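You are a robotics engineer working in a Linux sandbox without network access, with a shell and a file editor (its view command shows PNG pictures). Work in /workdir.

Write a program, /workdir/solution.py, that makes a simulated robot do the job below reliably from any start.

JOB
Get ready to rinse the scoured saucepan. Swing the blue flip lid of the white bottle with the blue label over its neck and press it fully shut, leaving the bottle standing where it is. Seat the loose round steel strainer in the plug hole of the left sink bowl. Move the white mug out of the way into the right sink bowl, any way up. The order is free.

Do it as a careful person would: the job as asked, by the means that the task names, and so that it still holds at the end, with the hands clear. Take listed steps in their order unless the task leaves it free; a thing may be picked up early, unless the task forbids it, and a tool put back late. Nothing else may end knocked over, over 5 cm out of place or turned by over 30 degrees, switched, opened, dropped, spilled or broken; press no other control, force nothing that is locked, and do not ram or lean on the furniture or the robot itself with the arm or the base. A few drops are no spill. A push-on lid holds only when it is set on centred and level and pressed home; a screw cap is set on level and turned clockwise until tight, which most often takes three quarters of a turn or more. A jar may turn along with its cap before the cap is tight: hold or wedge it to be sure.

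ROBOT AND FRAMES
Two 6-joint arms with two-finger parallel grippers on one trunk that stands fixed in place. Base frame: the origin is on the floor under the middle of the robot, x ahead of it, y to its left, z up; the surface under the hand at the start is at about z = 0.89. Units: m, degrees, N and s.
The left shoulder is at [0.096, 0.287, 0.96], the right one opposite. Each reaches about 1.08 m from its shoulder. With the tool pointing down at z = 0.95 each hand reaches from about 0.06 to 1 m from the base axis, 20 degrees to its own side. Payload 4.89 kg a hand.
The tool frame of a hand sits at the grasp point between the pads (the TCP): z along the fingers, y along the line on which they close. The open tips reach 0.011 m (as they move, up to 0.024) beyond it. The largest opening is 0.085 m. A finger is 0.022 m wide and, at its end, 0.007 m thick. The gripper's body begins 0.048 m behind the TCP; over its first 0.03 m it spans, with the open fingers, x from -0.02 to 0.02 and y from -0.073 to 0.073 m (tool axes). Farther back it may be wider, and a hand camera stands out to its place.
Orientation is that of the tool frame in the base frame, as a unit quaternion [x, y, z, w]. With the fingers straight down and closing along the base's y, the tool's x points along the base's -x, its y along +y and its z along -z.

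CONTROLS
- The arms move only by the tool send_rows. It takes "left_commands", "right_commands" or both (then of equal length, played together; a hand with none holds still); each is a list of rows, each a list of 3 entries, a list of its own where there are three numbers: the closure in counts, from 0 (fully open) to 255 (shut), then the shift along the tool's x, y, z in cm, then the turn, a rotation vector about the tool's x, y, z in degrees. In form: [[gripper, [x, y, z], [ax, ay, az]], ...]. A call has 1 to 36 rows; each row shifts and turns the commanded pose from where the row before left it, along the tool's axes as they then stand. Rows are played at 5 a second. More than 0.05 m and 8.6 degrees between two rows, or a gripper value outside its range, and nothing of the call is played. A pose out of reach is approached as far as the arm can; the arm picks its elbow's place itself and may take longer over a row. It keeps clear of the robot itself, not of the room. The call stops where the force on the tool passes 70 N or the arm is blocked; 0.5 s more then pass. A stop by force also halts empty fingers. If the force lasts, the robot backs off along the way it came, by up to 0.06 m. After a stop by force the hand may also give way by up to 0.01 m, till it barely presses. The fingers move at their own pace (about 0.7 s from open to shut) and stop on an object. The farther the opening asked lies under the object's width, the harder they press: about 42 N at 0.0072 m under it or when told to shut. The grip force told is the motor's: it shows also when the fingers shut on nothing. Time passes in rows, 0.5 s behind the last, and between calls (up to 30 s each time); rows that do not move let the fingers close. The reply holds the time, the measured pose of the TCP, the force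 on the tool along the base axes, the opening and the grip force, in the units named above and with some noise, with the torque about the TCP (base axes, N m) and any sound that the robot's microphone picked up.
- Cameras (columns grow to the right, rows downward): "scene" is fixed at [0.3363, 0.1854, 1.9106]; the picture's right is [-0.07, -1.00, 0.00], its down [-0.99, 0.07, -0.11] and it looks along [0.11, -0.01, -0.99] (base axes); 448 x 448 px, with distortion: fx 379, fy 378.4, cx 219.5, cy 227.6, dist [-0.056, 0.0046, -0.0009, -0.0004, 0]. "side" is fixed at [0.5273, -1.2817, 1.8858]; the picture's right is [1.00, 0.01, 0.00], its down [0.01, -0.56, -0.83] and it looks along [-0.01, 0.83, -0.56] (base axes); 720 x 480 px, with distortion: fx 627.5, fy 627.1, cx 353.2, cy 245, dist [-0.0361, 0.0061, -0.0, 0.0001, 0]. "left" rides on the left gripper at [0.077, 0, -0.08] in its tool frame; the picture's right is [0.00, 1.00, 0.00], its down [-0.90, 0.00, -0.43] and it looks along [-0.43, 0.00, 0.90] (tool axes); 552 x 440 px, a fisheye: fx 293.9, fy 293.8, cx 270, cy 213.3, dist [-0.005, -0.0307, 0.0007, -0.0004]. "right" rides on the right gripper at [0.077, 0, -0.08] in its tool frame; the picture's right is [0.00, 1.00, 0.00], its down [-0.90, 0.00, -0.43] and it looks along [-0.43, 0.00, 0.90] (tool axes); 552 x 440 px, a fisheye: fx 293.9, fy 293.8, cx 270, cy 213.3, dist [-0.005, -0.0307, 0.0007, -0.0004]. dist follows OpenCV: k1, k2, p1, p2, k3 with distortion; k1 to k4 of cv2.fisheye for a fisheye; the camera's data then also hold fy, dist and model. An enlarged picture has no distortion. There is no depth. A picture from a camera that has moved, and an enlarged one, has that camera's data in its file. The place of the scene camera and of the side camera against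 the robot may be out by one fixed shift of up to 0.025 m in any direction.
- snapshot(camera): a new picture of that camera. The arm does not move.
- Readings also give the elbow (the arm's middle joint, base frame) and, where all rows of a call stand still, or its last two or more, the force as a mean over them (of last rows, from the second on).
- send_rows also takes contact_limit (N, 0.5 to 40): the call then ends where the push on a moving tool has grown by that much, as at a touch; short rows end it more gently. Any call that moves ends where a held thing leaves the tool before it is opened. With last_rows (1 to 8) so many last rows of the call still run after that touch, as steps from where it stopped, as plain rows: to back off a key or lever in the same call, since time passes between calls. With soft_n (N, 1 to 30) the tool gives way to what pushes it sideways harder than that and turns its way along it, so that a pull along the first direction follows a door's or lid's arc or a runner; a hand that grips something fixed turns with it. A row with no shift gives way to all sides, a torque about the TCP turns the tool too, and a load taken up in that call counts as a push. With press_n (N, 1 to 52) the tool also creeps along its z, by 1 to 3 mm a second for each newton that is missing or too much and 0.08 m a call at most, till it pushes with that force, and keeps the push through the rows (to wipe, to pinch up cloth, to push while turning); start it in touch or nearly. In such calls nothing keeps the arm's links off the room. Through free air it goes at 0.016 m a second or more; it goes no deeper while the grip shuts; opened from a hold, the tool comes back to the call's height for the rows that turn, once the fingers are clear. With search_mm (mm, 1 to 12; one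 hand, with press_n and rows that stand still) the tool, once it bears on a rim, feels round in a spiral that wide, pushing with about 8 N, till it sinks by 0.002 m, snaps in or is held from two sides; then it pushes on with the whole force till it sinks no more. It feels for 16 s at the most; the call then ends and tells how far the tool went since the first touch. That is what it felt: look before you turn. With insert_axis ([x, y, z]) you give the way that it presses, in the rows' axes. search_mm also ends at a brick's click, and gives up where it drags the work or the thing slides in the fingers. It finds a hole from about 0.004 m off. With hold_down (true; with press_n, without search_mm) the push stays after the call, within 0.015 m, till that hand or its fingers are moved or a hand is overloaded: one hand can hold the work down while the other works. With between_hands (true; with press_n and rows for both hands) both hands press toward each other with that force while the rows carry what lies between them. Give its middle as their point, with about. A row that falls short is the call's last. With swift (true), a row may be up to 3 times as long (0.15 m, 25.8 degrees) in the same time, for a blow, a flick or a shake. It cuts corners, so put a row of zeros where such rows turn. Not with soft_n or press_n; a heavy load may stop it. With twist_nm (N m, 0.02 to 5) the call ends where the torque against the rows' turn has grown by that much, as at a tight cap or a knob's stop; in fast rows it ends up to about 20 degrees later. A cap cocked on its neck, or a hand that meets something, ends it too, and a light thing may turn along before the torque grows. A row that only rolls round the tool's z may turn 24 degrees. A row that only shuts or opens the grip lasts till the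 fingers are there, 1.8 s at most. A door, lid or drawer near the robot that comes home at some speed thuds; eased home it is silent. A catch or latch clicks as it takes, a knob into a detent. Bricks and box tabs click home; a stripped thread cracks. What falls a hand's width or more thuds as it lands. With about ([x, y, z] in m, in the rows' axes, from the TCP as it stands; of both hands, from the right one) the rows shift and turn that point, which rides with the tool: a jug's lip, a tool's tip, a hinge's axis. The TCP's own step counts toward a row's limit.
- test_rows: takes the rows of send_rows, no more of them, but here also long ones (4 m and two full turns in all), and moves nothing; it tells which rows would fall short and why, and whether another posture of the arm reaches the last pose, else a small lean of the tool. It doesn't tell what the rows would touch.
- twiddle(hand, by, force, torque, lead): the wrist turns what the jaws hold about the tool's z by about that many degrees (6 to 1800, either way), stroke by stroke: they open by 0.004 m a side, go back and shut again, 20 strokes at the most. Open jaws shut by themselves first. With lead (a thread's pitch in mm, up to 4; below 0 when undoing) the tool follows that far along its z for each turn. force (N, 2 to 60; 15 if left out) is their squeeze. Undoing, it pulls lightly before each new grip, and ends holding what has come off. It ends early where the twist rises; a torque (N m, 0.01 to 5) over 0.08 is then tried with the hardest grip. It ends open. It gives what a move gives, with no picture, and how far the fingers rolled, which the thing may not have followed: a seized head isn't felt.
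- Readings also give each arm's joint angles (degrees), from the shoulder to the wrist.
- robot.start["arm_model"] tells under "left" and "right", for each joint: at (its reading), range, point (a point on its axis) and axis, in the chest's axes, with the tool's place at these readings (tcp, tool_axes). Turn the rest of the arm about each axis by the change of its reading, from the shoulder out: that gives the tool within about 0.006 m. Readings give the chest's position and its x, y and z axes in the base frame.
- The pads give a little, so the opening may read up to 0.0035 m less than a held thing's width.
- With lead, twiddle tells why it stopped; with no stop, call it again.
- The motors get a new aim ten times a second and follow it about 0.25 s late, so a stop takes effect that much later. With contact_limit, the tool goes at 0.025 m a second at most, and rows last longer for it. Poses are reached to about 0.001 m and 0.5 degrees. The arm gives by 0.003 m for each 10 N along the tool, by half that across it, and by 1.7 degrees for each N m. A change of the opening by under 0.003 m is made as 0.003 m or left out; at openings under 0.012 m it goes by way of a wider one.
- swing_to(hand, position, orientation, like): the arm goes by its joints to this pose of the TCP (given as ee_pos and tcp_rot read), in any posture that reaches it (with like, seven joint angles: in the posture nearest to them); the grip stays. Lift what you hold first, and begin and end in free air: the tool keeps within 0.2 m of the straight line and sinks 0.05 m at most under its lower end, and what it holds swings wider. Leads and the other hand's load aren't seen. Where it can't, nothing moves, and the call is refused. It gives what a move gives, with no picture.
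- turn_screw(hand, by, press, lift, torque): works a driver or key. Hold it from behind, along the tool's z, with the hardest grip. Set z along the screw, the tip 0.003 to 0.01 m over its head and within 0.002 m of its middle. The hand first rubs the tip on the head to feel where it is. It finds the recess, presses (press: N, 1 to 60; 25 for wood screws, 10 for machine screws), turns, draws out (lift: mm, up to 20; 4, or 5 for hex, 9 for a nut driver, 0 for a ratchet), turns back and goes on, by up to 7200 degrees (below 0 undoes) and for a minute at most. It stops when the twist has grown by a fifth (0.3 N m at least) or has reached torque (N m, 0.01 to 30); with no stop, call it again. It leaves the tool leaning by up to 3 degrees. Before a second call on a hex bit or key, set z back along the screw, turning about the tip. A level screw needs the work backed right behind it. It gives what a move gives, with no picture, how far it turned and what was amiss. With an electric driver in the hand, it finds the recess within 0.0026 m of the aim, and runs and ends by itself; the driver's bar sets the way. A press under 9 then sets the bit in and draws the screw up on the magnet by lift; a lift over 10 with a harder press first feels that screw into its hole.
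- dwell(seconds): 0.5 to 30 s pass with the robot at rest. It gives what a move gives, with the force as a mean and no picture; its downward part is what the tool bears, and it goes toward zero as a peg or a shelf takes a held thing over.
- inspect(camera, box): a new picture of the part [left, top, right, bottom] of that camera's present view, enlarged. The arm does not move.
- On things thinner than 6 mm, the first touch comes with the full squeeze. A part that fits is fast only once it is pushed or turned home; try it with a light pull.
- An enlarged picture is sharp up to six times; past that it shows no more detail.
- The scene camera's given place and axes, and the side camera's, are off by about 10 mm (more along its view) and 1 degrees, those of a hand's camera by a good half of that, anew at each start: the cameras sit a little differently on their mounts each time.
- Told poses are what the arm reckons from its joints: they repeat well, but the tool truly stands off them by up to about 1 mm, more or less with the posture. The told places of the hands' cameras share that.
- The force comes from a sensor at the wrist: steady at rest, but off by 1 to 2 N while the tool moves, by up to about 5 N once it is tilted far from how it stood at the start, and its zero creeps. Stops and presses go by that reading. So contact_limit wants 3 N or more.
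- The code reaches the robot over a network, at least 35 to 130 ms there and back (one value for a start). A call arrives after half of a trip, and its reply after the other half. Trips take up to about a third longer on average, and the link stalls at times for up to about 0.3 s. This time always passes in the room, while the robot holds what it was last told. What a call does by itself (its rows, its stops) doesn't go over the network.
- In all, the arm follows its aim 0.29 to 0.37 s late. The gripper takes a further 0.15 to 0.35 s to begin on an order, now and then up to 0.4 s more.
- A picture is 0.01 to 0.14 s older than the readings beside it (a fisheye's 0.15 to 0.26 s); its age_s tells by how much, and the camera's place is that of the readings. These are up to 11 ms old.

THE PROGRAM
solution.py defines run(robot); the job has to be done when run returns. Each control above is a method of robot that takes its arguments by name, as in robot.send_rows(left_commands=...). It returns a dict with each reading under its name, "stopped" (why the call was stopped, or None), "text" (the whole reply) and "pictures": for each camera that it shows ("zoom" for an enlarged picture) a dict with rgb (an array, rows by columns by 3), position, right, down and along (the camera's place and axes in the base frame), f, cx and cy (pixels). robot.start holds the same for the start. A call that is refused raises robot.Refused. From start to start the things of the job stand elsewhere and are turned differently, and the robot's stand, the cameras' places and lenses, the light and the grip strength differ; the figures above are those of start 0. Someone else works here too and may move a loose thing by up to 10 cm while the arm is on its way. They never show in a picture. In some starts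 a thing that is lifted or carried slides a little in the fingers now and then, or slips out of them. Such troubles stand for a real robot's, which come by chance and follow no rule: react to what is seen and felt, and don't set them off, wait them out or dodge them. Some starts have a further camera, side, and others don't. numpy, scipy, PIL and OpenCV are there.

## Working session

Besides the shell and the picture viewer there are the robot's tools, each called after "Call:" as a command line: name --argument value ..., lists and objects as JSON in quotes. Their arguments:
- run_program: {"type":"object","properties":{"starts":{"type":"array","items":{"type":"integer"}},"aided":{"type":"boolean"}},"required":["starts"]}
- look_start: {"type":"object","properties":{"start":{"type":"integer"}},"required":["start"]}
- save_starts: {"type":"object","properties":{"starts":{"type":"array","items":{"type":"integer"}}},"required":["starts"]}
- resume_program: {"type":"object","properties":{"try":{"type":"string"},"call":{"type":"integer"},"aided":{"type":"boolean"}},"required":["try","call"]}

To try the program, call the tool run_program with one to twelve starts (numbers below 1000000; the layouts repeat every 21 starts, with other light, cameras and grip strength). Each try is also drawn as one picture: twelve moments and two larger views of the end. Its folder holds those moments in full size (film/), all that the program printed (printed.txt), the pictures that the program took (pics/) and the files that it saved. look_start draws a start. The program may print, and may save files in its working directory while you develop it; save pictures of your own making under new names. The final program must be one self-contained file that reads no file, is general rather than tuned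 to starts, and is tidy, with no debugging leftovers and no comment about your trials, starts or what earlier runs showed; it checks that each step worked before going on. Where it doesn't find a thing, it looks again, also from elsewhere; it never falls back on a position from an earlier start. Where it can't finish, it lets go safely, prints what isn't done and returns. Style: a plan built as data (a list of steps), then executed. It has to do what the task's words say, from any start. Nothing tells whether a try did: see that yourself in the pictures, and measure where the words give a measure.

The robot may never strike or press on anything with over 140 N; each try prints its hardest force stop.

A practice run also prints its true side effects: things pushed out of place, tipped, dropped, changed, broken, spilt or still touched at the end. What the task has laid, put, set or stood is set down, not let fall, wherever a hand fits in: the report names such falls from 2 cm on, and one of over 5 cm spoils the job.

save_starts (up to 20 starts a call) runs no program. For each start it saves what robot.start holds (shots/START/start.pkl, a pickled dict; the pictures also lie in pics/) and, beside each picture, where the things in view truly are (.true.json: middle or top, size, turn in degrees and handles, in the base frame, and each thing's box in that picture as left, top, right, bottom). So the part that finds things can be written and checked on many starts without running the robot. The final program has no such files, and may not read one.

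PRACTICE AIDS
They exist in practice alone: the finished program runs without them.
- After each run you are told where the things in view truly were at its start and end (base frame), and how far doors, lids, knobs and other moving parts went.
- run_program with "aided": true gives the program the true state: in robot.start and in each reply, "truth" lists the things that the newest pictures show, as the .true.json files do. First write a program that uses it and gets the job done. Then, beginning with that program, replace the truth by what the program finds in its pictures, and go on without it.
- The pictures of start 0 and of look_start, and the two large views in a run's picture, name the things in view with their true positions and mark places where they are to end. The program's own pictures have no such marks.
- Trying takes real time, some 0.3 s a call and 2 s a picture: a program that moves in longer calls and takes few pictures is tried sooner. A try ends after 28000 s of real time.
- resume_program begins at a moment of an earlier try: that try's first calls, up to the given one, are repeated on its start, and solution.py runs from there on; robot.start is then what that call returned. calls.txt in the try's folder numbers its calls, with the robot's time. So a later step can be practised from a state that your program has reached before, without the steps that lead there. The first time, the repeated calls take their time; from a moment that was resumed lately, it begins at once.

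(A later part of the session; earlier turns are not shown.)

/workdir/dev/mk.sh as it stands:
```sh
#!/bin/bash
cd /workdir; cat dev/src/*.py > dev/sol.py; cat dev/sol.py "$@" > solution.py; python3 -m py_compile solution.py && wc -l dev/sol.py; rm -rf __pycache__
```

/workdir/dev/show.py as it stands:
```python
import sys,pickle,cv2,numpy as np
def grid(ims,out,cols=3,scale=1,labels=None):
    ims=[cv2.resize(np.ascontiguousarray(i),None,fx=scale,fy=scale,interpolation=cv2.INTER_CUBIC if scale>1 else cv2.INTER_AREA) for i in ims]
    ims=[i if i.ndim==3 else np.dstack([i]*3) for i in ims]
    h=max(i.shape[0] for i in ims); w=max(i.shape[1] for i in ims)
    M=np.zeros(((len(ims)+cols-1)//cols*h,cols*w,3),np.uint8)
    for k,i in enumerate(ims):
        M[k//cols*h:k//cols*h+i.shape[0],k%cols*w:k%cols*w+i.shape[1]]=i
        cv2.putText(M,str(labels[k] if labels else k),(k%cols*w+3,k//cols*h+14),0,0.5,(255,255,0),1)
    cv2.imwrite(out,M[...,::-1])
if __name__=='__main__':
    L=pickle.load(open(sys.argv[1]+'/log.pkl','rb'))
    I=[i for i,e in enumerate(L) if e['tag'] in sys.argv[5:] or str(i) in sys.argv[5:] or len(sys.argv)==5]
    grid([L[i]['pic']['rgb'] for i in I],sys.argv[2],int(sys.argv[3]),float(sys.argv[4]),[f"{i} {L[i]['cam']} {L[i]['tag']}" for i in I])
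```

```bash
cd /workdir; cat dev/src/50_job.py dev/src/60_plan.py
```

```text
# ---------------------------------------------------------------- the job

Load = namedtuple("Load", "points release way_back")
MUG_PARTS = ["mug", "mug handle"]


class Job:
    def __init__(self, robot):
        self.arm, self.spare_arm = Arm(robot, "left"), Arm(robot, "right")
        self.camera = Camera(self.arm)
        self.sink = None
        self.cap = None
        self.load = None
        self.way_up = []
        self.setbacks = 0

    # -------- getting about

    def body(self):
        hand = hand_points(max(self.arm.opening, self.arm.reading("grip_width")))
        return hand if self.load is None else np.vstack([hand, self.load.points])

    def routes(self, goal):
        """Ways from the present pose to a goal that touch nothing, the best first."""
        start, body, found = self.arm.pose, self.body(), []
        for height in (max(start[2], goal[2]), max(start[2], goal[2], TRAVEL_Z)):
            ends = [at_height(start, height), at_height(goal, height)]
            front = [np.r_[self.sink.place(np.minimum(self.sink.local(end[:3]), [-0.13, 0, height])), end[3:]] for end in ends]
            for route in ([*ends, goal], [ends[0], *front, ends[1], goal]):
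                gaps = self.sink.clearance(sampled([start, *route], 0.01, 5), body)
                if gaps.min() > min(0.003, gaps[0] - 0.002):
                    found.append((round(min(gaps.min(), 0.015), 3), route))
        return [route for _, route in sorted(found, key=lambda entry: -entry[0])]

    def try_travel(self, goal):
        for route in self.routes(goal):
            if self.arm.reaches(*route):
                self.arm.go(*route, step=0.03 if self.load is None else 0.015)
                return True
        return False

    def travel(self, goal):
        if not self.try_travel(goal):
            raise Setback("there is no clear way for the hand")

    def reachable(self, poses, merits, count=1):
        """The best of the poses that the arm can come down to."""
        found = []
        for pose in poses[np.argsort(-merits)[:min(30, np.isfinite(merits).sum())]]:
            if self.arm.reaches(at_height(pose, TRAVEL_Z), pose):
                found.append(pose)
                if len(found) == count:
                    break
        if not found:
            raise Setback("the hand does not fit in there")
        return found

    def merits(self, poses, body, enough, without=(), rises=(0,)):
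        """Clearance, as far as it matters; minus infinity where the hand does not fit or the wrist can't turn so."""
        gaps = np.min([self.sink.clearance(poses + rise * RISE, body, without) for rise in rises], axis=0)
        usable = (gaps > 0) & (poses[:, 3] >= YAW_RANGE[0]) & (poses[:, 3] <= YAW_RANGE[1])
        return np.where(usable, np.minimum(gaps, enough), -np.inf)

    def take(self, parts, widths, release):
        """Shut the jaws on a thing and lift it."""
        width, pose = self.arm.jaws(0), self.arm.pose
        if not widths[0] < width < widths[1]:
            self.arm.jaws(release)
            raise Setback(f"the jaws missed the {parts[0]}")
        self.load = Load(self.sink.in_tool(parts, pose), release, [*self.way_up[::-1], pose - 0.005 * RISE])
        self.sink.forget(parts)
        self.climb()
        self.check_hold()

    def holding(self):
        return self.load is not None and self.arm.reading("grip_width") > 0.45 * self.load.release

    def check_hold(self):
        if not self.holding():
            raise Setback("the thing left the fingers")

    def let_go(self):
        self.arm.jaws(self.load.release)
        self.load = None

    def climb(self):
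        """Leave a low place by the way that was planned for it."""
        way, self.way_up = [pose for pose in self.way_up if pose[2] > self.arm.pose[2]], []
        if way:
            try:
                self.arm.go(*way, step=0.01)
            except Setback:
                self.way_up = way
                raise

    def recover(self):
        """After a setback: put back what is still held and bring the hand out into the open."""
        self.setbacks += 1
        self.arm.send([self.arm.row()] * 4)
        if self.holding():
            self.climb()
            way_back = self.load.way_back
            self.travel(way_back[0])
            self.way_up = way_back[::-1]
            self.arm.feel(*way_back[1:], step=0.003)
            self.let_go()
        self.load = None
        self.climb()

    # -------- looking

    def elsewhere(self):
        """A shift of the camera's stations that is different after each setback."""
        return 0.025 * heading(137.5 * self.setbacks) * min(self.setbacks, 1)

    def views(self, stations, target=None, radius=None, channel=brightness):
        """Pictures from those of the stations (place, yaw) that the hand can get to."""
        views = []
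        for place, yaw in stations:
            if any(self.try_travel(self.camera.station(place + way * self.elsewhere(), yaw)) for way in (1, -1)):
                if self.arm.pose[2] > TRAVEL_Z - 0.015:
                    self.arm.jaws(WIDEST)
                views.append(self.camera.view(target, radius, channel))
        if len(views) < min(2, len(stations)):
            raise Setback("the camera could not be brought to look")
        return views

    def stations(self, local):
        return [(self.sink.place(place), self.sink.turn + yaw) for *place, yaw in local]

    def look_over(self, area, channel=brightness):
        stations = self.stations((x, y, TRAVEL_Z, yaw) for x, y, yaw in area.stations)
        if area is COUNTER or channel is blueness:
            return self.views(stations, channel=channel)
        return self.views(stations, self.sink.place((*area.middle, area.ground + 0.05)), 0.19)

    def spots(self, area, z, step=0.005):
        return self.sink.place(lattice(*(around(middle, half, step) for middle, half in zip(area.middle, area.half)), z))

    def confirm(self, thing, pose):
        """A last look from close by; gives the small level shift from where the thing was thought to be."""
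        view = self.camera.view(pose[:3], thing.extent, thing.channel)
        guesses = lattice(around(pose[0], 0.012, 0.002), around(pose[1], 0.012, 0.002), *pose[2:])
        seen, mark = fit(thing.outline, [view], guesses, 0.001 * (np.arange(len(pose)) < 2), 0.002)
        if mark < 0.8 * thing.likely or np.linalg.norm(seen - pose) > 0.005:
            raise Setback(f"the {thing.name} is not where it was")
        return (seen - pose)[:3]

    def close_in(self, thing, pose, way, goal, gap):
        """Come down a way, stop a gap short of the goal to look, and feel on to it; true if the fingers touch."""
        hover = at_height(way[-1], goal[2] + gap)
        self.travel(at_height(hover, max(hover[2], way[-1][2])))
        self.way_up = [self.arm.pose]
        self.arm.go(hover, step=0.02)
        *way, goal = shifted([*way, goal], self.confirm(thing, pose))
        self.way_up = way
        return self.arm.feel(*way[-2::-1], goal, step=0.003)

    # -------- finding the sink

    def make_room(self):
        pose = self.spare_arm.pose
        self.spare_arm.go(np.r_[min(pose[0], 0.4), pose[1], SPARE_ARM_REST[2:]], SPARE_ARM_REST)

    def sight_hole(self, view, guess):
        guesses = lattice(around(guess[0], 0.04, 0.003), around(guess[1], 0.04, 0.003), FLOOR_Z)
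        hole, mark = fit(hole_outline, [view], guesses, [0.002, 0.002, 0.005], 0.004, 0.0006)
        if mark < 0.5:
            raise Setback("the right plug hole is not to be seen")
        return view, (hole - view.position) @ view.axes

    def survey(self):
        """Find the sink by its plug holes, and calibrate the camera on the right one from high up and from close by."""
        self.camera.correction = np.zeros(8)
        self.arm.go(at_height(self.arm.pose, OVERVIEW[2]), OVERVIEW + np.r_[2 * self.elsewhere(), 0, 0, 0])
        self.arm.jaws(WIDEST)
        view = self.camera.view()
        hole, mark = fit(hole_outline, [view], lattice(around(0.57, 0.2, 0.005), around(-0.1, 0.2, 0.005), FLOOR_Z), [0.003, 0.003, 0.005])
        if mark < 0.65:
            raise Setback("the sink is not to be seen")
        hole = view.position + (hole - view.position) * (FLOOR_Z - view.position[2]) / (hole[2] - view.position[2])
        self.sink, sightings = Sink(hole), []
        high = [((-0.08, 0.2, 0.37), -90), ((-0.18, 0, 0.34), -50), ((-0.02, -0.02, 0.37), 110)]
        low = [((0.015, -0.06, 0.09), 110), ((-0.1, -0.02, 0.09), 25), ((-0.05, 0.07, 0.09), -60)]
        for stations in (high, low):
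            views = self.views([(hole + offset, yaw) for offset, yaw in stations], hole, 0.1 if stations is high else 0.065)
            sightings += [self.sight_hole(view, hole) for view in views]
            hole = self.camera.calibrate(sightings, hole)
            self.sink.anchor(hole, hole + HOLE_SPACING * heading(self.sink.turn + 90))
            if stations is high:
                self.study_left_bowl()
                self.spot_cap()

    def study_left_bowl(self):
        """Measure the left plug hole, the saucepan and the glass; gives the pictures."""
        views = self.look_over(LEFT_BOWL)
        guesses = self.sink.right_hole + HOLE_SPACING * heading(around(90, 12, 0.2))
        hole, hole_mark = fit(hole_outline, views, guesses, [0.002, 0.002, 0], 0.004)
        spots = self.spots(LEFT_BOWL, FLOOR_Z)
        pan, pan_mark = fit(pan_outline, views, spots, [0.003, 0.003, 0])
        pan, handle_mark = fit(pan_handle_outline, views, lattice(*pan[:2], np.arange(0, 360, 1.5)), [0, 0, 1])
        glass, glass_mark = fit(glass_outline, views, spots, [0.003, 0.003, 0])
        if hole_mark > 0.4 and abs(np.linalg.norm(hole - self.sink.right_hole) - HOLE_SPACING) < 0.005:
            self.sink.anchor(self.sink.right_hole, hole)
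            self.sink.left_hole_seen = True
        self.sink.solids["pan"] = pan_solid(pan)
        self.sink.solids["glass"] = [post(glass, GLASS_TOP_Z, 0.027), post(glass, GLASS_TOP_Z - 0.045, 0.0295)]
        if min(pan_mark, handle_mark, glass_mark) < 0.25:
            raise Setback("the saucepan and the glass are not to be made out")
        return views

    # -------- the flip lid

    def spot_cap(self):
        """Roughly, where the blue cap is and how its lid stands."""
        views = self.look_over(RIGHT_BOWL, blueness)
        spots = self.spots(RIGHT_BOWL, CAP_TOP_Z, 0.004)
        core = spots[:, None] + 0.015 * spokes(UP, 8) - CAP_HEIGHT / 2 * UP
        blue = sum(np.nan_to_num(view.shades(core)).clip(0, 15).mean(1) for view in views)
        guesses = np.vstack([lattice(*spot, np.arange(0, 360, 15), np.arange(0, 151, 15)) for spot in spots[np.argsort(-blue)[:25]]])
        cap, mark = fit(flip_cap_outline, views, guesses, [0.002, 0.002, 0.002, 6, 6], fine=0.002)
        if mark < CAP.likely:
            raise Setback("the bottle's cap is not to be seen")
        self.sink.solids["bottle"] = bottle_solid(cap)
        self.cap = cap

    def find_cap(self):
        """Measure the cap from both ends of its hinge and from the front; search for it if it is no longer there."""
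        for searched in (False, True):
            if searched:
                self.spot_cap()
            cap = self.cap
            yaws = sorted((cap[3] + turn + 180) % 360 - 180 for turn in (-90, 0, 90))
            yaws = yaws[::-1] if self.arm.pose[3] > yaws[1] else yaws
            stations = [(np.r_[cap[:2], TRAVEL_Z] - 0.13 * heading(yaw), yaw) for yaw in yaws]
            views = self.views(stations, (cap[:3] + lid_centre(cap)) / 2, CAP.extent, blueness)
            guesses = lattice(around(cap[0], 0.004, 0.002), around(cap[1], 0.004, 0.002), CAP_TOP_Z,
                              around(cap[3], 8, 8), np.arange(0, 151, 5))
            cap, mark = fit(flip_cap_outline, views, guesses, [0.001, 0.001, 0.001, 3, 3], 0.003)
            if mark > CAP.plain:
                self.sink.solids["bottle"] = bottle_solid(cap)
                self.cap = cap
                return cap
        raise Setback("the bottle's cap is not to be made out")

    def lid_is_shut(self):
        return self.find_cap()[4] < 3

    def shut_lid(self):
        """With the fingers together, lead the lid round its hinge from behind, then press on it till it clicks."""
        cap = self.find_cap()
        hinge, back = lid_axes(cap)[0], heading(cap[3])
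        angles = np.arange(155 - max(cap[4], 0), 156, 4)
        arc = LID_REACH * heading(angles)[:, :2] + np.column_stack([np.full(len(angles), 0.007), 0.012 * np.maximum(angles / 90 - 2, -1)])
        behind, over = arc[0] + [0.013, 0], [-0.024, 0.018]
        track = np.array([[behind[0], 0.07], behind, *arc, over] if cap[4] > 15 else [[over[0], 0.07], over])
        tips = hinge + track[:, :1] * back + track[:, 1:] * UP
        strokes = np.array([tool_pose(tips, np.tile(turning(cap[3] + side) @ FINGERS_DOWN, (len(tips), 1, 1)), fingertip_reach(0) * UP)
                            for side in (90, -90)])
        bottle = self.sink.solids.pop("bottle")
        merits = np.array([self.merits(stroke, hand_points(0), 0.01).min() for stroke in strokes])
        self.sink.solids["bottle"] = bottle
        if not np.isfinite(merits).any():
            raise Setback("the hand does not fit behind the lid")
        stroke = strokes[np.argmax(merits)]
        self.arm.jaws(0)
        self.travel(stroke[0])
        self.confirm(CAP, cap)
        self.way_up = [at_height(stroke[0], TRAVEL_Z)]
        if self.arm.feel(stroke[1], step=0.005):
            raise Setback("something is in the way behind the lid")
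        self.confirm(CAP, cap)
        self.way_up = []
        self.arm.go(*stroke[1:], step=0.004)
        try:
            if not self.arm.feel(stroke[-1] - 0.016 * RISE, step=0.001):
                raise Setback("the lid is not under the fingers")
            clicked = any(self.arm.press(force) for force in (10, 20, 30, 40, 50))
        finally:
            self.arm.back_off(0.06)
        self.sink.solids["bottle"] = bottle_solid(np.r_[cap[:4], 0])
        if not clicked and cap[4] >= 3:
            raise Setback("the lid did not click")

    # -------- loose things

    def search(self, thing, areas, height):
        """Look over the areas in turn for a thing that stands level, then in the same pictures for one that is tipped.

        `height` tells how far its centre is above the ground for an axis.
        """
        def rests(area, axes, step):
            spots = self.spots(area, area.ground, step)
            return np.vstack([np.hstack([spots + height(axis) * UP, np.tile(axis, (len(spots), 1))]) for axis in axes])

        freedom, looks = [0.004, 0.004, 0.006, 0.1, 0.1, 0.1], []
        for area in areas:
            views = self.study_left_bowl() if area is LEFT_BOWL else self.look_over(area)
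            pose, mark = fit(thing.outline, views, rests(area, [UP], 0.005), [0.003, 0.003, 0, 0, 0, 0])
            if mark > thing.plain:
                leaning, leaning_mark = fit(thing.outline, views, np.tile(pose, (30, 1)), freedom)
                return leaning if leaning_mark > mark + 0.1 else pose, views
            looks.append((area, views))
        axes = [np.cos(np.radians(angle)) * UP + np.sin(np.radians(angle)) * out
                for angle, count in ((0, 1), (25, 8), (50, 15), (70, 18), (90, 19)) for out in spokes(UP, count)]
        finds = [(*fit(thing.outline, views, rests(area, axes, 0.008), freedom, 0.007, keep=60), views) for area, views in looks]
        pose, mark, views = max(finds, key=lambda find: find[1])
        if mark < thing.likely:
            raise Setback(f"the {thing.name} is not to be seen")
        return pose, views

    # -------- the mug

    def find_mug(self, areas):
        self.sink.forget(MUG_PARTS)
        mug, views = self.search(MUG, areas, lambda axis: MUG_HEIGHT / 2 * axis[2] + MUG_RADIUS * np.hypot(*axis[:2]))
        axis = unit(mug[3:6])
        guesses = np.array([np.r_[mug[:3], way * axis, out] for way in (1, -1) for out in spokes(axis, 240)])
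        marks = score(mug_handle_outline, guesses, views, 0.002)
        self.sink.solids["mug"] = mug_solid(mug)
        self.sink.solids["mug handle"] = mug_handle_solid(guesses[marks.argmax()]) if marks.max() > 0.22 else []
        return mug

    def in_right_bowl(self, mug):
        return self.sink.inside(RIGHT_BOWL, mug[:3]) > MUG_RADIUS and mug[2] < FLOOR_Z + 0.06

    def mug_is_moved(self):
        return self.in_right_bowl(self.find_mug([RIGHT_BOWL]))

    def mug_pinches(self, mug, opening, depth, steepest):
        """Poses with the fingers astride the mug and its axis so far beyond the grasp point, and their merits."""
        axis = unit(mug[3:6])
        poses = pinches(mug[:3] + np.linspace(-0.028, 0.028, 6)[:, None] * axis, spokes(axis, 48)[:24], depth * UP, steepest)
        hand = hand_points(opening)
        poses = poses[self.merits(poses, hand[hand[:, 2] < 0], 0.002) >= 0.002]
        off_centre = np.abs((poses[:, :3] + depth * tool_axes(poses)[..., 2] - mug[:3]) @ axis)
        merits = self.merits(poses, hand, 0.01, ["mug"], rises=(0, 0.03, 0.06))
        return poses, merits - 0.15 * off_centre - 1.5e-4 * lean(poses) - 1e-5 * np.abs(poses[:, 3])

    def free_mug(self, mug):
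        """Set the fingertips on a mug that lies where the jaws can't get round it, and slide it to where there is room."""
        for opening in (0.045, 0.02, 0):
            depth = fingertip_reach(opening) + np.sqrt(MUG_RADIUS ** 2 - opening ** 2 / 4)
            poses, merits = self.mug_pinches(mug, opening, depth, 26)
            if np.isfinite(merits).any():
                break
        touch = self.reachable(poses, merits)[0]
        upper = self.sink.in_tool(MUG_PARTS, touch)
        upper = upper[(upper @ tool_axes(touch).T)[:, 2] + touch[2] > mug[2] - 0.015]
        slides = shifted(touch, spokes(UP, 24)[:, None] * np.arange(0, 0.07, 0.005)[:, None])
        room = self.sink.clearance(slides, upper, MUG_PARTS)
        passable = (room > min(room[0, 0], 0) - 0.002) & (self.sink.clearance(slides, hand_points(opening), MUG_PARTS) > 0)
        room = np.where(np.logical_and.accumulate(passable, axis=1), room, -np.inf)
        goal = slides.reshape(-1, 6)[room.argmax()]
        way, _ = self.sink.way_out(touch, hand_points(opening), COUNTER_Z + 0.06, ["mug"])

        self.arm.jaws(opening)
        if not self.close_in(MUG, mug, way, touch - 0.008 * RISE, 0.05):
            raise Setback("the mug is not under the fingers")
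        self.way_up = []
        self.sink.forget(MUG_PARTS)
        try:
            self.arm.press(5)
            self.arm.press(5, self.arm.pose + goal - touch)
        finally:
            self.arm.back_off(0.05)

    def mug_berth(self, mug, grasp, body):
        """The tool pose that sets the held mug down on the right bowl's floor, clear of the bottle and the plug hole."""
        lowest = surface(mug_solid(mug))[:, 2].min()
        spots = self.spots(RIGHT_BOWL, FLOOR_Z + mug[2] - lowest, 0.015)
        spots = spots[(self.sink.inside(RIGHT_BOWL, spots) > 0.075) & (np.hypot(*(spots - self.sink.right_hole).T[:2]) > 0.095)]
        in_tool = (mug[:3] - grasp[:3]) @ tool_axes(grasp)
        berths = np.vstack([tool_pose(spot, turning(around(0, 150, 30)) @ tool_axes(grasp), in_tool) for spot in spots])
        merits = self.merits(berths, body, 0.025, MUG_PARTS, rises=(0.025, 0.09, 0.165))
        merits = np.minimum(merits, self.merits(berths, hand_points(WIDEST), 0.015) + 0.01)
        effort = 0.02 * np.linalg.norm(berths[:, :3] - grasp[:3], axis=1) + 4e-5 * np.abs(berths[:, 3] - grasp[3])
        return self.reachable(berths, merits - effort)[0]

    def move_mug(self):
        mug = self.find_mug([LEFT_BOWL, RIGHT_BOWL, DIVIDER])
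        if self.in_right_bowl(mug):
            return
        grasps, merits = self.mug_pinches(mug, MUG_OPENING, 0, 42)
        if not np.isfinite(merits).any():
            self.free_mug(mug)
            raise Setback("the mug had to be slid free first")
        grasp = self.reachable(grasps, merits)[0]
        body = np.vstack([hand_points(MUG_OPENING), self.sink.in_tool(MUG_PARTS, grasp)])
        berth = self.mug_berth(mug, grasp, body)
        carry_z = berth[2] + RIM_Z - FLOOR_Z + 0.045
        way, _ = self.sink.way_out(grasp, body, carry_z, MUG_PARTS)

        self.arm.jaws(MUG_OPENING)
        if self.close_in(MUG, mug, way, grasp, 0.075) and self.arm.pose[2] > grasp[2] + 0.005:
            raise Setback("something is in the way of the mug")
        self.take(MUG_PARTS, (2 * MUG_RADIUS - 0.005, 2 * MUG_RADIUS + 0.005), MUG_OPENING)

        self.travel(at_height(berth, carry_z))
        self.way_up = [self.arm.pose]
        self.arm.go(berth + 0.055 * RISE, step=0.012)
        self.check_hold()
        if not self.arm.feel(berth - 0.02 * RISE):
            raise Setback("the mug did not meet the bowl's floor")
        self.let_go()
        self.climb()

    # -------- the strainer

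    def seat(self):
        return np.r_[self.sink.left_hole + (STRAINER_HEIGHT - HOLE_DEPTH) * UP, UP]

    def strainer_at_hole(self):
        """A close look at a strainer that lies in the left plug hole or on its edge."""
        seat = self.seat()
        views = self.views(self.stations(SEAT_STATIONS), seat[:3], STRAINER.extent)
        guesses = lattice(*(around(v, 0.012, 0.003) for v in seat[:2]), around(seat[2] + 0.003, 0.003, 0.003),
                          around(0, 0.2, 0.2), around(0, 0.2, 0.2), 1)
        strainer, mark = fit(strainer_outline, views, guesses, [0.001, 0.001, 0.002, 0.06, 0.06, 0], 0.0025, 0.0006)
        if mark < STRAINER.likely:
            raise Setback("the strainer is not in the plug hole")
        return strainer

    def sunk(self, strainer):
        """Whether the whole rim is down in the plug hole."""
        return surface(strainer_solid(strainer))[:, 2].max() < FLOOR_Z + 0.0025

    def strainer_is_seated(self):
        return self.sunk(self.strainer_at_hole())

    def find_strainer(self):
        self.sink.forget(["strainer"])
        strainer, _ = self.search(STRAINER, [LEFT_BOWL, COUNTER, DIVIDER, RIGHT_BOWL],
                                  lambda axis: np.hypot(STRAINER_HEIGHT * axis[2], STRAINER_RADIUS * np.hypot(*axis[:2])))
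        if np.linalg.norm((strainer - self.seat())[:2]) < 0.015:
            strainer = self.strainer_at_hole()
        self.sink.solids["strainer"] = strainer_solid(strainer)
        return strainer

    def plan_seating(self):
        """The tool pose that holds the strainer in its seat with the most room round the hand, and the way out of it."""
        seat, hand = self.seat(), hand_points(KNOB_RELEASE)
        upright = np.r_[seat[:3], 0, 0, 0]
        aside = self.sink.way_out(upright, surface(strainer_solid(np.r_[0, 0, 0, -UP])), RIM_Z, ["strainer"])[0][-2] - upright
        aside[4:] = -WRIST_LEVER * aside[:2]
        options = lattice(0, 0, 0, np.arange(*YAW_RANGE, 10), around(0, 18, 4.5), around(0, 18, 4.5))
        for _ in range(3):
            poses = tool_pose(seat[:3], tool_axes(options[lean(options) < 19]), KNOB_IN_TOOL)
            merits = np.min([self.merits(poses + step, hand[hand[:, 2] < -0.01], 0.012, ["strainer"])
                             for step in (0, 0.015 * RISE, aside)], axis=0) - 1e-4 * lean(poses)
            options = np.repeat(poses[np.argsort(-merits)[:10]], 25, axis=0)
            options[:, 3:] += np.random.default_rng(0).normal(size=(len(options), 3)) * [3, 1.5, 1.5]
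        plans = []
        for pose in self.reachable(poses, merits, 4):
            rim = (surface(strainer_solid(seat)) - pose[:3]) @ tool_axes(pose)
            plans.append((pose, *self.sink.way_out(pose, np.vstack([hand, rim]), COUNTER_Z + 0.06, ["strainer"])))
        pose, way, gap = max(plans, key=lambda plan: plan[2])
        if gap < 0:
            raise Setback("the left plug hole is covered")
        return pose, way

    def strainer_grasp(self, strainer, seated):
        """The clearest grasp on the knob that has the strainer about level when the hand is at the plug hole."""
        axes = tool_axes(lattice(0, 0, 0, around(seated[3], 180, 20), around(0, 36, 9), around(0, 36, 9)))
        axes = np.concatenate([axes, tipping(strainer[3:6]) @ turning(around(0, 180, 15)) @ tool_axes(seated)])
        held = unit(strainer[3:6]) @ axes
        askew = tilt(held @ tool_axes(seated).T)
        usable = (tilt(-held) < 22) & (askew < 20)
        grasps = tool_pose(strainer[:3], axes[usable], KNOB_IN_TOOL)
        merits = self.merits(grasps, hand_points(KNOB_OPENING), 0.006, ["strainer"], rises=(0, 0.03))
        return self.reachable(grasps, merits - 2e-4 * askew[usable] - 1e-5 * np.abs(grasps[:, 3] - seated[3]))[0]

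    def strainer_in_hand(self):
        """How the strainer sits in the fingers now."""
        pose = self.arm.pose
        knob = pose[:3] + tool_axes(pose) @ KNOB_IN_TOOL
        guesses = lattice(*(around(v, 0.005, 0.0025) for v in knob), around(0, 0.3, 0.15), around(0, 0.3, 0.15), 1)
        strainer, mark = fit(strainer_outline, [self.camera.view(knob, STRAINER.extent)], guesses, [0.001, 0.001, 0.001, 0.05, 0.05, 0], 0.002, 0.0006)
        self.check_hold()
        return strainer if mark > STRAINER.likely else np.r_[knob, UP]

    def seat_strainer(self):
        """Take the strainer by its knob with the hand leaning as it must at the plug hole, and lower it in."""
        strainer = self.find_strainer()
        if not self.sink.left_hole_seen:
            raise Setback("the left plug hole is not to be seen")
        if self.sunk(strainer) and self.sink.inside(LEFT_BOWL, strainer[:3]) > 0:
            return
        seated, way_in = self.plan_seating()
        grasp = self.strainer_grasp(strainer, seated)
        body = np.vstack([hand_points(KNOB_OPENING), self.sink.in_tool(["strainer"], grasp)])
        way, _ = self.sink.way_out(grasp, body, way_in[-1][2], ["strainer"])

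        self.arm.jaws(KNOB_OPENING)
        if not self.close_in(STRAINER, strainer, way, grasp - 0.009 * RISE, 0.04) or self.arm.pose[2] > grasp[2] + 0.005:
            raise Setback("the fingers did not get down beside the strainer's knob")
        self.take(["strainer"], (0.009, 0.016), KNOB_RELEASE)

        self.travel(way_in[-1])
        self.way_up = way_in
        blocked = self.arm.feel(way_in[-2], step=0.005)
        held = self.strainer_in_hand()
        middle = (held[:3] - 0.006 * unit(held[3:6]) - self.arm.pose[:3]) @ tool_axes(self.arm.pose)
        shift = at_height(tool_pose(self.seat()[:3], tool_axes(seated), middle) - seated, 0)
        if not blocked:
            self.arm.feel(*(pose + shift for pose in [*way_in[-3::-1], seated - 0.008 * RISE]))
        if np.linalg.norm((self.arm.pose - seated - shift)[:2]) > 0.003:
            raise Setback("something is in the way of the plug hole")
        self.let_go()
        self.climb()

    def withdraw(self):
        self.travel(OVERVIEW)


# ---------------------------------------------------------------- the plan

Step = namedtuple("Step", "name act check essential", defaults=(None, False))

PLAN = [
    Step("move the right arm aside", Job.make_room, essential=True),
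    Step("find the sink", Job.survey, essential=True),
    Step("shut the bottle's flip lid", Job.shut_lid, Job.lid_is_shut),
    Step("move the mug into the right bowl", Job.move_mug, Job.mug_is_moved),
    Step("seat the strainer in the left plug hole", Job.seat_strainer, Job.strainer_is_seated),
    Step("take the hand clear", Job.withdraw),
]


def attempt(robot, job, step):
    """Carry a step out till its check holds; true if it does."""
    for _ in range(ATTEMPTS):
        try:
            step.act(job)
            if step.check is None or step.check(job):
                return True
            raise Setback("its check does not hold")
        except (Setback, robot.Refused) as trouble:
            print(f"{step.name}: {trouble}")
        for _ in range(3):
            try:
                job.recover()
                break
            except (Setback, robot.Refused) as trouble:
                print(f"backing out: {trouble}")
    return False


def run(robot):
    job, undone = Job(robot), []
    for index, step in enumerate(PLAN):
        if not attempt(robot, job, step):
            undone += PLAN[index:] if step.essential else [step]
            if step.essential:
                break
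    print("Not done: " + "; ".join(step.name for step in undone) if undone else "All done.")
```

```bash
cd /workdir; dev/mk.sh dev/wrap.py; cat dev/x1.py; sed -n 100,120p runs/017_start19/calls.txt | cut -c1-200; cat dev/ed2.py; cat dev/ov.py
```

```text
1200 dev/sol.py


def _x(job):
    knob,release=np.array([0,0,.0175]),.0185
    A=job.arm
    seated,way=job.plan_seating(knob,release)
    def st():
        t=_Spy.truth['sink strainer']; return np.array(t['centre']),t
    def looks():
        job.climb()
        stations=[(job.sink.place(p),y) for p,y in [((0.0,0.085,0.96),-100),((-0.11,0.05,0.94),-40),((-0.11,-0.04,0.94),20)]]
        vs=job.views(stations,job.seat()[:3],.06); _tr('VIEWS',[v.n for v in vs],st()[1]); _tr('seated',job.strainer_is_seated())
    looks()
    for off in [(4,4),(0,9),(9,11),(-7,2),(6,22)]:
        c,t=st(); sh=np.r_[c[:2]-[.584,.385],0,0,0,0]
        A.jaws(.021); job.travel(way[-1]); job.way_up=way
        A.feel(*way[-2::-1],step=.005); A.feel(way[0]+sh,seated+sh-.01*RISE); A.jaws(0)
        o=np.r_[np.array(off)/1000,0,0,0,0]
        A.go(A.pose+.02*RISE,step=.004); A.go(at_height(seated+o,A.pose[2]),step=.004); A.feel(seated+o-.008*RISE); _tr('OFF',off,A.pose-seated); A.jaws(release); looks()
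PLAN[2:3]=[]
PLAN[-1:]=[Step('x',_x)]
ATTEMPTS=1
100 152.5 s dwell
101 152.6 s inspect
102 154.8 s test_rows
103 155.7 s test_rows
104 158.2 s send_rows
105 158.3 s test_rows
106 165.3 s send_rows
107 167.1 s send_rows
108 168.1 s dwell
109 168.2 s inspect
110 173.2 s send_rows
111 175.2 s send_rows
112 178.5 s send_rows
113 180.1 s send_rows
114 181.9 s send_rows
115 182.0 s test_rows
116 184.9 s send_rows
117 187.1 s send_rows
118 188.2 s dwell
119 188.2 s inspect
120 188.4 s test_rows
import glob
def rep(old,new):
    hits=[f for f in glob.glob('/workdir/dev/src/*.py') if old in open(f).read()]
    assert len(hits)==1,(hits,old)
    s=open(hits[0]).read(); assert s.count(old)==1,old
    open(hits[0],'w').write(s.replace(old,new))
def between(a,b,new):
    hits=[f for f in glob.glob('/workdir/dev/src/*.py') if a in open(f).read()]
    assert len(hits)==1,(hits,a)
    s=open(hits[0]).read(); i=s.index(a); j=s.index(b,i+1) if b else len(s)
    open(hits[0],'w').write(s[:i]+new+s[j:])
import sys,time; sys.path.insert(0,'/workdir/dev')
from show import *
from sol import *
np.set_printoptions(precision=4,suppress=True,linewidth=170)
_C={}
def LOG(r):
    if r not in _C: _C[r]=pickle.load(open(f'/workdir/runs/{r}/log.pkl','rb'))
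    return _C[r]
def V(r,i,ch=brightness):
    e=LOG(r)[i]; v=View(e['pic'],e['tool'],e['corr'],ch); v.truth=e['truth']; return v
def draw(v,*sp,edges=True):
    im=v.picture['rgb'].copy()
    if edges: im[v.edge_distance.min(0)==0]=(0,255,0)
    for (shape,p),c in zip(sp,[(255,0,0),(0,160,255),(255,255,0)]):
        P,T,W=shape(np.array(p,float)[None],v.position)
        for u in v.pixels(P[(W>0)&T.any(-1)]): cv2.circle(im,tuple(np.rint(u).astype(int)),2,c,-1)
    return im
```

```bash
cd /workdir; grep -n "" runs/017_start19/trace.txt | awk -F'[: ]' '$2>160 && $2<200' | cut -c1-260
```

```text
31:168.1 fit confirm mug_outline [23] [0.5135 0.2413 0.8135 0.     0.     1.    ] 0.77 0.2s
32:173.2     [0.5139 0.2419 0.8322] w 0.0788 [-1.0, -0.1, 0.7] {'contact_limit': 3.5}  
33:178.5     [0.5136 0.2408 0.935 ] w 0.0032 [-1.5, 0.4, 0.8]  stopped in row 13 (left hand): the held thing left the tool; the comma  mug [0.547, 0.216, 0.822] y44 t89
34:178.5 PRINT move the mug into the right bowl: stopped in row 13 (left hand): the held thing left the tool; the commanded pose is now the measured one
35:197.2 fit study_left_bowl hole_outline [24, 25, 26] [0.5837 0.3838 0.773 ] 0.6 0.4s
36:197.2 fit study_left_bowl pan_outline [24, 25, 26] [0.6392 0.2713 0.773 ] 0.82 0.3s
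37:197.2 fit study_left_bowl pan_handle_outline [24, 25, 26] [  0.6392   0.2713 134.6021] 0.6 0.1s
38:197.2 fit study_left_bowl glass_outline [24, 25, 26] [0.6667 0.4185 0.773 ] 0.49 0.4s
39:197.2 fit search mug_outline [24, 25, 26] [0.6652 0.4222 0.8135 0.     0.     1.    ] 0.27 0.4s
```

Call:
resume_program --try "017_start19" --call 114 --aided true

```text
start 19: the program ran to its end; ended at 842 s after 384 calls; force stops 0; side effects: none; picture: runs/018_start19/film.png
truly, at the start (base frame, m): cream cleaner flip lid middle [0.673, 0.02, 0.995], turned to 120.0 degrees (shut 0.0, open 150.0); sink strainer middle [0.325, 0.318, 0.91], turned -90.0 degrees; left plug hole top [0.584, 0.385, 0.749], turned -90.0 degrees; mug middle [0.51, 0.258, 0.813], turned 102.0 degrees; right sink bowl top [0.594, -0.051, 0.773], turned -90.0 degrees; tap spout middle [0.691, 0.194, 0.954], turned to 0.0 degrees (shut 0.0, open 113.0); sponge middle [0.5, -0.345, 0.916]; tap lever middle [0.721, 0.12, 0.988], turned to -0.0 degrees (shut 0.0, open 24.0); cream cleaner middle [0.64, 0.02, 0.876], turned -90.0 degrees
truly, at the end (base frame, m): cream cleaner flip lid middle [0.64, 0.02, 0.983], turned to -0.0 degrees (shut 0.0, open 150.0); sink strainer middle [0.582, 0.384, 0.759], turned -90.0 degrees; left plug hole top [0.584, 0.385, 0.749], turned -90.0 degrees; mug middle [0.523, 0.257, 0.815], turned 47.0 degrees; right sink bowl top [0.594, -0.051, 0.773], turned -90.0 degrees; tap spout middle [0.691, 0.194, 0.954], turned to 0.0 degrees (shut 0.0, open 113.0); tap lever middle [0.721, 0.12, 0.988], turned to -0.0 degrees (shut 0.0, open 24.0); sponge middle [0.5, -0.345, 0.916]; tap heat control middle [0.733, 0.131, 0.963],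 turned to 45.0 degrees (shut 45.0, open -45.0); cream cleaner middle [0.64, 0.02, 0.876], turned -90.0 degrees; saucepan middle [0.589, 0.323, 0.818], turned 134.0 degrees; dishwasher program dial middle [0.305, -0.61, 0.777], turned to 0.0 degrees (shut 0.0, open 240.0); steel scourer middle [0.613, -0.344, 0.915]; washing-up liquid middle [0.715, -0.345, 1.012], turned -15.0 degrees
truly, parts that move: cream cleaner flip lid turns from 0 (shut) to 150 (open) degrees: 120 at the start, 0 to 120 on the way, -0 at the end; tap spout turns from 0 (shut) to 113 (open) degrees: 0 at the start, 0 to 0 on the way, 0 at the end; tap lever turns from 0 (shut) to 24 (open) degrees: -0 at the start, -0 to -0 on the way, -0 at the end; tap heat control turns from 45 (shut) to -45 (open) degrees: 45 at the start, 45 to 45 on the way, 45 at the end; soap pump slides from 0 (shut) to 13 (open) mm: -0 at the start, -0 to -0 on the way, -0 at the end; left sink cupboard door turns from 0 (shut) to 80 (open) degrees: 0 at the start, 0 to 0 on the way, 0 at the end; lamp switch turns from -8 (shut) to 8 (open) degrees: 8 at the start, 8 to 8 on the way, 8 at the end; dishwasher program dial turns from 0 (shut) to 240 (open) degrees: 0 at the start, 0 to 0 on the way, 0 at the end
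move the mug into the right bowl: the mug had to be slid free first
move the mug into the right bowl: the mug had to be slid free first
move the mug into the right bowl: the mug had to be slid free first
move the mug into the right bowl: the mug had to be slid free first
move the mug into the right bowl: the mug had to be slid free first
Not done: move the mug into the right bowl
```

```bash
cd /workdir; cat runs/018_start19/trace.txt | grep -v "study_left\|sight_hole" | sed -n 14,70p | cut -c1-230
```

```text
298.0     [0.6401 0.0148 1.0117] w 0.0 [-4.0, 3.3, 40.4] {'press_n': 40}  
299.8     [0.6402 0.0148 1.0117] w 0.0 [-5.0, 4.2, 50.2] {'press_n': 50}  
315.5 fit find_cap flip_cap_outline [18, 19, 20] [ 0.6401  0.0191  0.9787 91.2575  1.0505] 0.59 2.4s
332.5 fit search mug_outline [21, 22, 23] [0.6647 0.4222 0.8135 0.     0.     1.    ] 0.26 0.4s
347.8 fit search mug_outline [24, 25, 26] [ 0.5608 -0.1092  0.8135  0.      0.      1.    ] 0.3 0.7s
362.8 fit search mug_outline [27, 28] [0.5985 0.1846 0.9355 0.     0.     1.    ] 0.18 0.4s
362.8 fit search mug_outline [21, 22, 23] [ 0.5387  0.2084  0.8087 -0.7569  0.7474  0.    ] 0.59 5.2s
362.8 fit search mug_outline [24, 25, 26] [ 0.5832 -0.1146  0.7869 -0.2632  0.5867  0.7813] 0.38 5.4s
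362.8 fit search mug_outline [27, 28] [ 0.4662  0.1749  0.9356 -0.8352  0.0109  0.3064] 0.45 1.4s
362.8 reachable [  0.5263   0.2097   0.8615 -45.8166 -17.1609   5.4721] 11.4s
362.8 way_out (array([  0.5263,   0.2097,   0.8765, -45.8166, -17.1609,   5.4721]), array([0.    , 0.    , 0.0835, 0.    , 0.    , 0.    ]), 0.012) 0.6s
388.0 fit confirm mug_outline [29] [ 0.5405  0.2099  0.8087 -0.7569  0.7474  0.    ] 0.57 0.2s
392.4     [0.5289 0.2109 0.8664] w 0.0195 [-0.6, -0.7, 1.7] {'contact_limit': 3.5} TOUCH 
393.5     [0.5287 0.2108 0.8663] w 0.0195 [-0.6, -0.6, 1.9] {'contact_limit': 3.5} TOUCH 
395.3     [0.5288 0.2106 0.8661] w 0.0195 [-1.4, -0.5, 5.6] {'press_n': 5}  
398.1     [0.5083 0.2274 0.8657] w 0.0199 [2.6, -2.4, 8.7] {'press_n': 5}  
399.6     [0.4916 0.233  0.909 ] w 0.0195 [-0.7, 0.3, 0.4]    mug [0.533, 0.234, 0.82] y44 t89
399.6 PRINT move the mug into the right bowl: the mug had to be slid free first
418.7 fit search mug_outline [30, 31, 32] [0.6647 0.422  0.8135 0.     0.     1.    ] 0.26 0.4s
434.0 fit search mug_outline [33, 34, 35] [ 0.5857 -0.1181  0.8135  0.      0.      1.    ] 0.31 0.8s
449.1 fit search mug_outline [36, 37] [0.5879 0.1818 0.9355 0.     0.     1.    ] 0.17 0.4s
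449.1 fit search mug_outline [30, 31, 32] [ 0.5243  0.2244  0.8088  0.7096 -0.69    0.0029] 0.51 5.0s
449.1 fit search mug_outline [33, 34, 35] [ 0.4803 -0.0938  0.8204  1.0601 -0.0212 -0.0034] 0.34 5.1s
449.1 fit search mug_outline [36, 37] [0.6552 0.1747 0.9363 0.8686 0.1267 0.683 ] 0.47 1.3s
449.1 reachable [  0.5112   0.228    0.8534 -44.758  -11.5477  -0.3649] 9.5s
449.1 way_out (array([  0.5112,   0.228 ,   0.8684, -44.758 , -11.5477,  -0.3649]), array([0.    , 0.    , 0.0916, 0.    , 0.    , 0.    ]), 0.0075) 0.7s
473.4 fit confirm mug_outline [38] [ 0.5239  0.224   0.8088  0.7096 -0.69    0.0029] 0.54 0.2s
477.9     [0.5114 0.2272 0.8578] w 0.0447 [0.4, 0.5, 0.2] {'contact_limit': 3.5} TOUCH 
479.0     [0.5114 0.2275 0.8575] w 0.0447 [-0.3, 1.2, 0.2] {'contact_limit': 3.5} TOUCH 
480.8     [0.5118 0.2277 0.856 ] w 0.0447 [0.2, 1.5, 3.5] {'press_n': 5}  
481.9     [0.5097 0.2298 0.8558] w 0.0443 [6.2, 0.7, 5.3] {'press_n': 5}  
483.6     [0.4974 0.2298 0.9029] w 0.0447 [-1.3, 0.1, 0.3]    mug [0.534, 0.235, 0.819] y42 t89
483.6 PRINT move the mug into the right bowl: the mug had to be slid free first
502.1 fit search mug_outline [39, 40, 41] [0.6644 0.4223 0.8135 0.     0.     1.    ] 0.25 0.4s
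517.4 fit search mug_outline [42, 43, 44] [ 0.5616 -0.1141  0.8135  0.      0.      1.    ] 0.3 0.7s
532.5 fit search mug_outline [45, 46] [0.5991 0.1761 0.9355 0.     0.     1.    ] 0.15 0.5s
532.5 fit search mug_outline [39, 40, 41] [ 0.525   0.2255  0.8087  0.7088 -0.7503 -0.0056] 0.49 5.3s
532.5 fit search mug_outline [42, 43, 44] [ 0.6726 -0.0626  0.8127  0.9238 -0.0053  0.5937] 0.45 5.3s
532.5 fit search mug_outline [45, 46] [ 0.6039  0.1838  0.947  -0.015  -1.0189  0.2611] 0.42 1.3s
532.5 reachable [  0.5162   0.225    0.8539 -46.6765  -6.1916  -5.8394] 10.7s
532.5 way_out (array([  0.5162,   0.225 ,   0.8689, -46.6765,  -6.1916,  -5.8394]), array([0.    , 0.    , 0.0911, 0.    , 0.    , 0.    ]), 0.0103) 0.6s
557.1 fit confirm mug_outline [47] [ 0.5245  0.225   0.8087  0.7088 -0.7503 -0.0056] 0.57 0.2s
561.9     [0.5159 0.2247 0.8545] w 0.0447 [-0.9, -0.5, 1.4] {'contact_limit': 3.5} TOUCH 
563.0     [0.5164 0.2244 0.8544] w 0.0447 [-0.2, -0.6, 2.3] {'contact_limit': 3.5} TOUCH 
564.8     [0.516  0.2248 0.8542] w 0.0451 [-1.0, 0.0, 5.8] {'press_n': 5}  
566.6     [0.5056 0.2341 0.8547] w 0.0447 [4.7, 0.2, 5.3] {'press_n': 5}  
568.1 PRINT move the mug into the right bowl: the mug had to be slid free first
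586.7 fit search mug_outline [48, 49, 50] [0.669  0.4205 0.8135 0.     0.     1.    ] 0.23 0.4s
596.0     [ 0.5545 -0.0633  1.1201] w 0.0848 [-1.0, -0.2, 1.7]    mug [0.529, 0.241, 0.818] y42 t89
602.1 fit search mug_outline [51, 52, 53] [ 0.5633 -0.1058  0.8135  0.      0.      1.    ] 0.32 0.6s
617.0 fit search mug_outline [54, 55] [0.5979 0.1828 0.9355 0.     0.     1.    ] 0.17 0.4s
617.0 fit search mug_outline [48, 49, 50] [ 0.5195  0.2315  0.8095 -0.6821  0.7134  0.0432] 0.52 5.2s
617.0 fit search mug_outline [51, 52, 53] [ 0.6571  0.0159  0.8123 -1.0134 -0.1117 -0.0122] 0.36 4.8s
617.0 fit search mug_outline [54, 55] [ 0.6157  0.1061  0.9427 -0.0155 -1.1627  0.4571] 0.45 1.2s
617.0 reachable [  0.5108   0.231    0.8549 -46.6512  -6.0504  -5.7113] 10.7s
617.0 way_out (array([  0.5108,   0.231 ,   0.8699, -46.6512,  -6.0504,  -5.7113]), array([0.    , 0.    , 0.0901, 0.    , 0.    , 0.    ]), 0.011) 0.6s
641.1 fit confirm mug_outline [56] [ 0.5187  0.2306  0.8095 -0.6821  0.7134  0.0432] 0.54 0.2s
```

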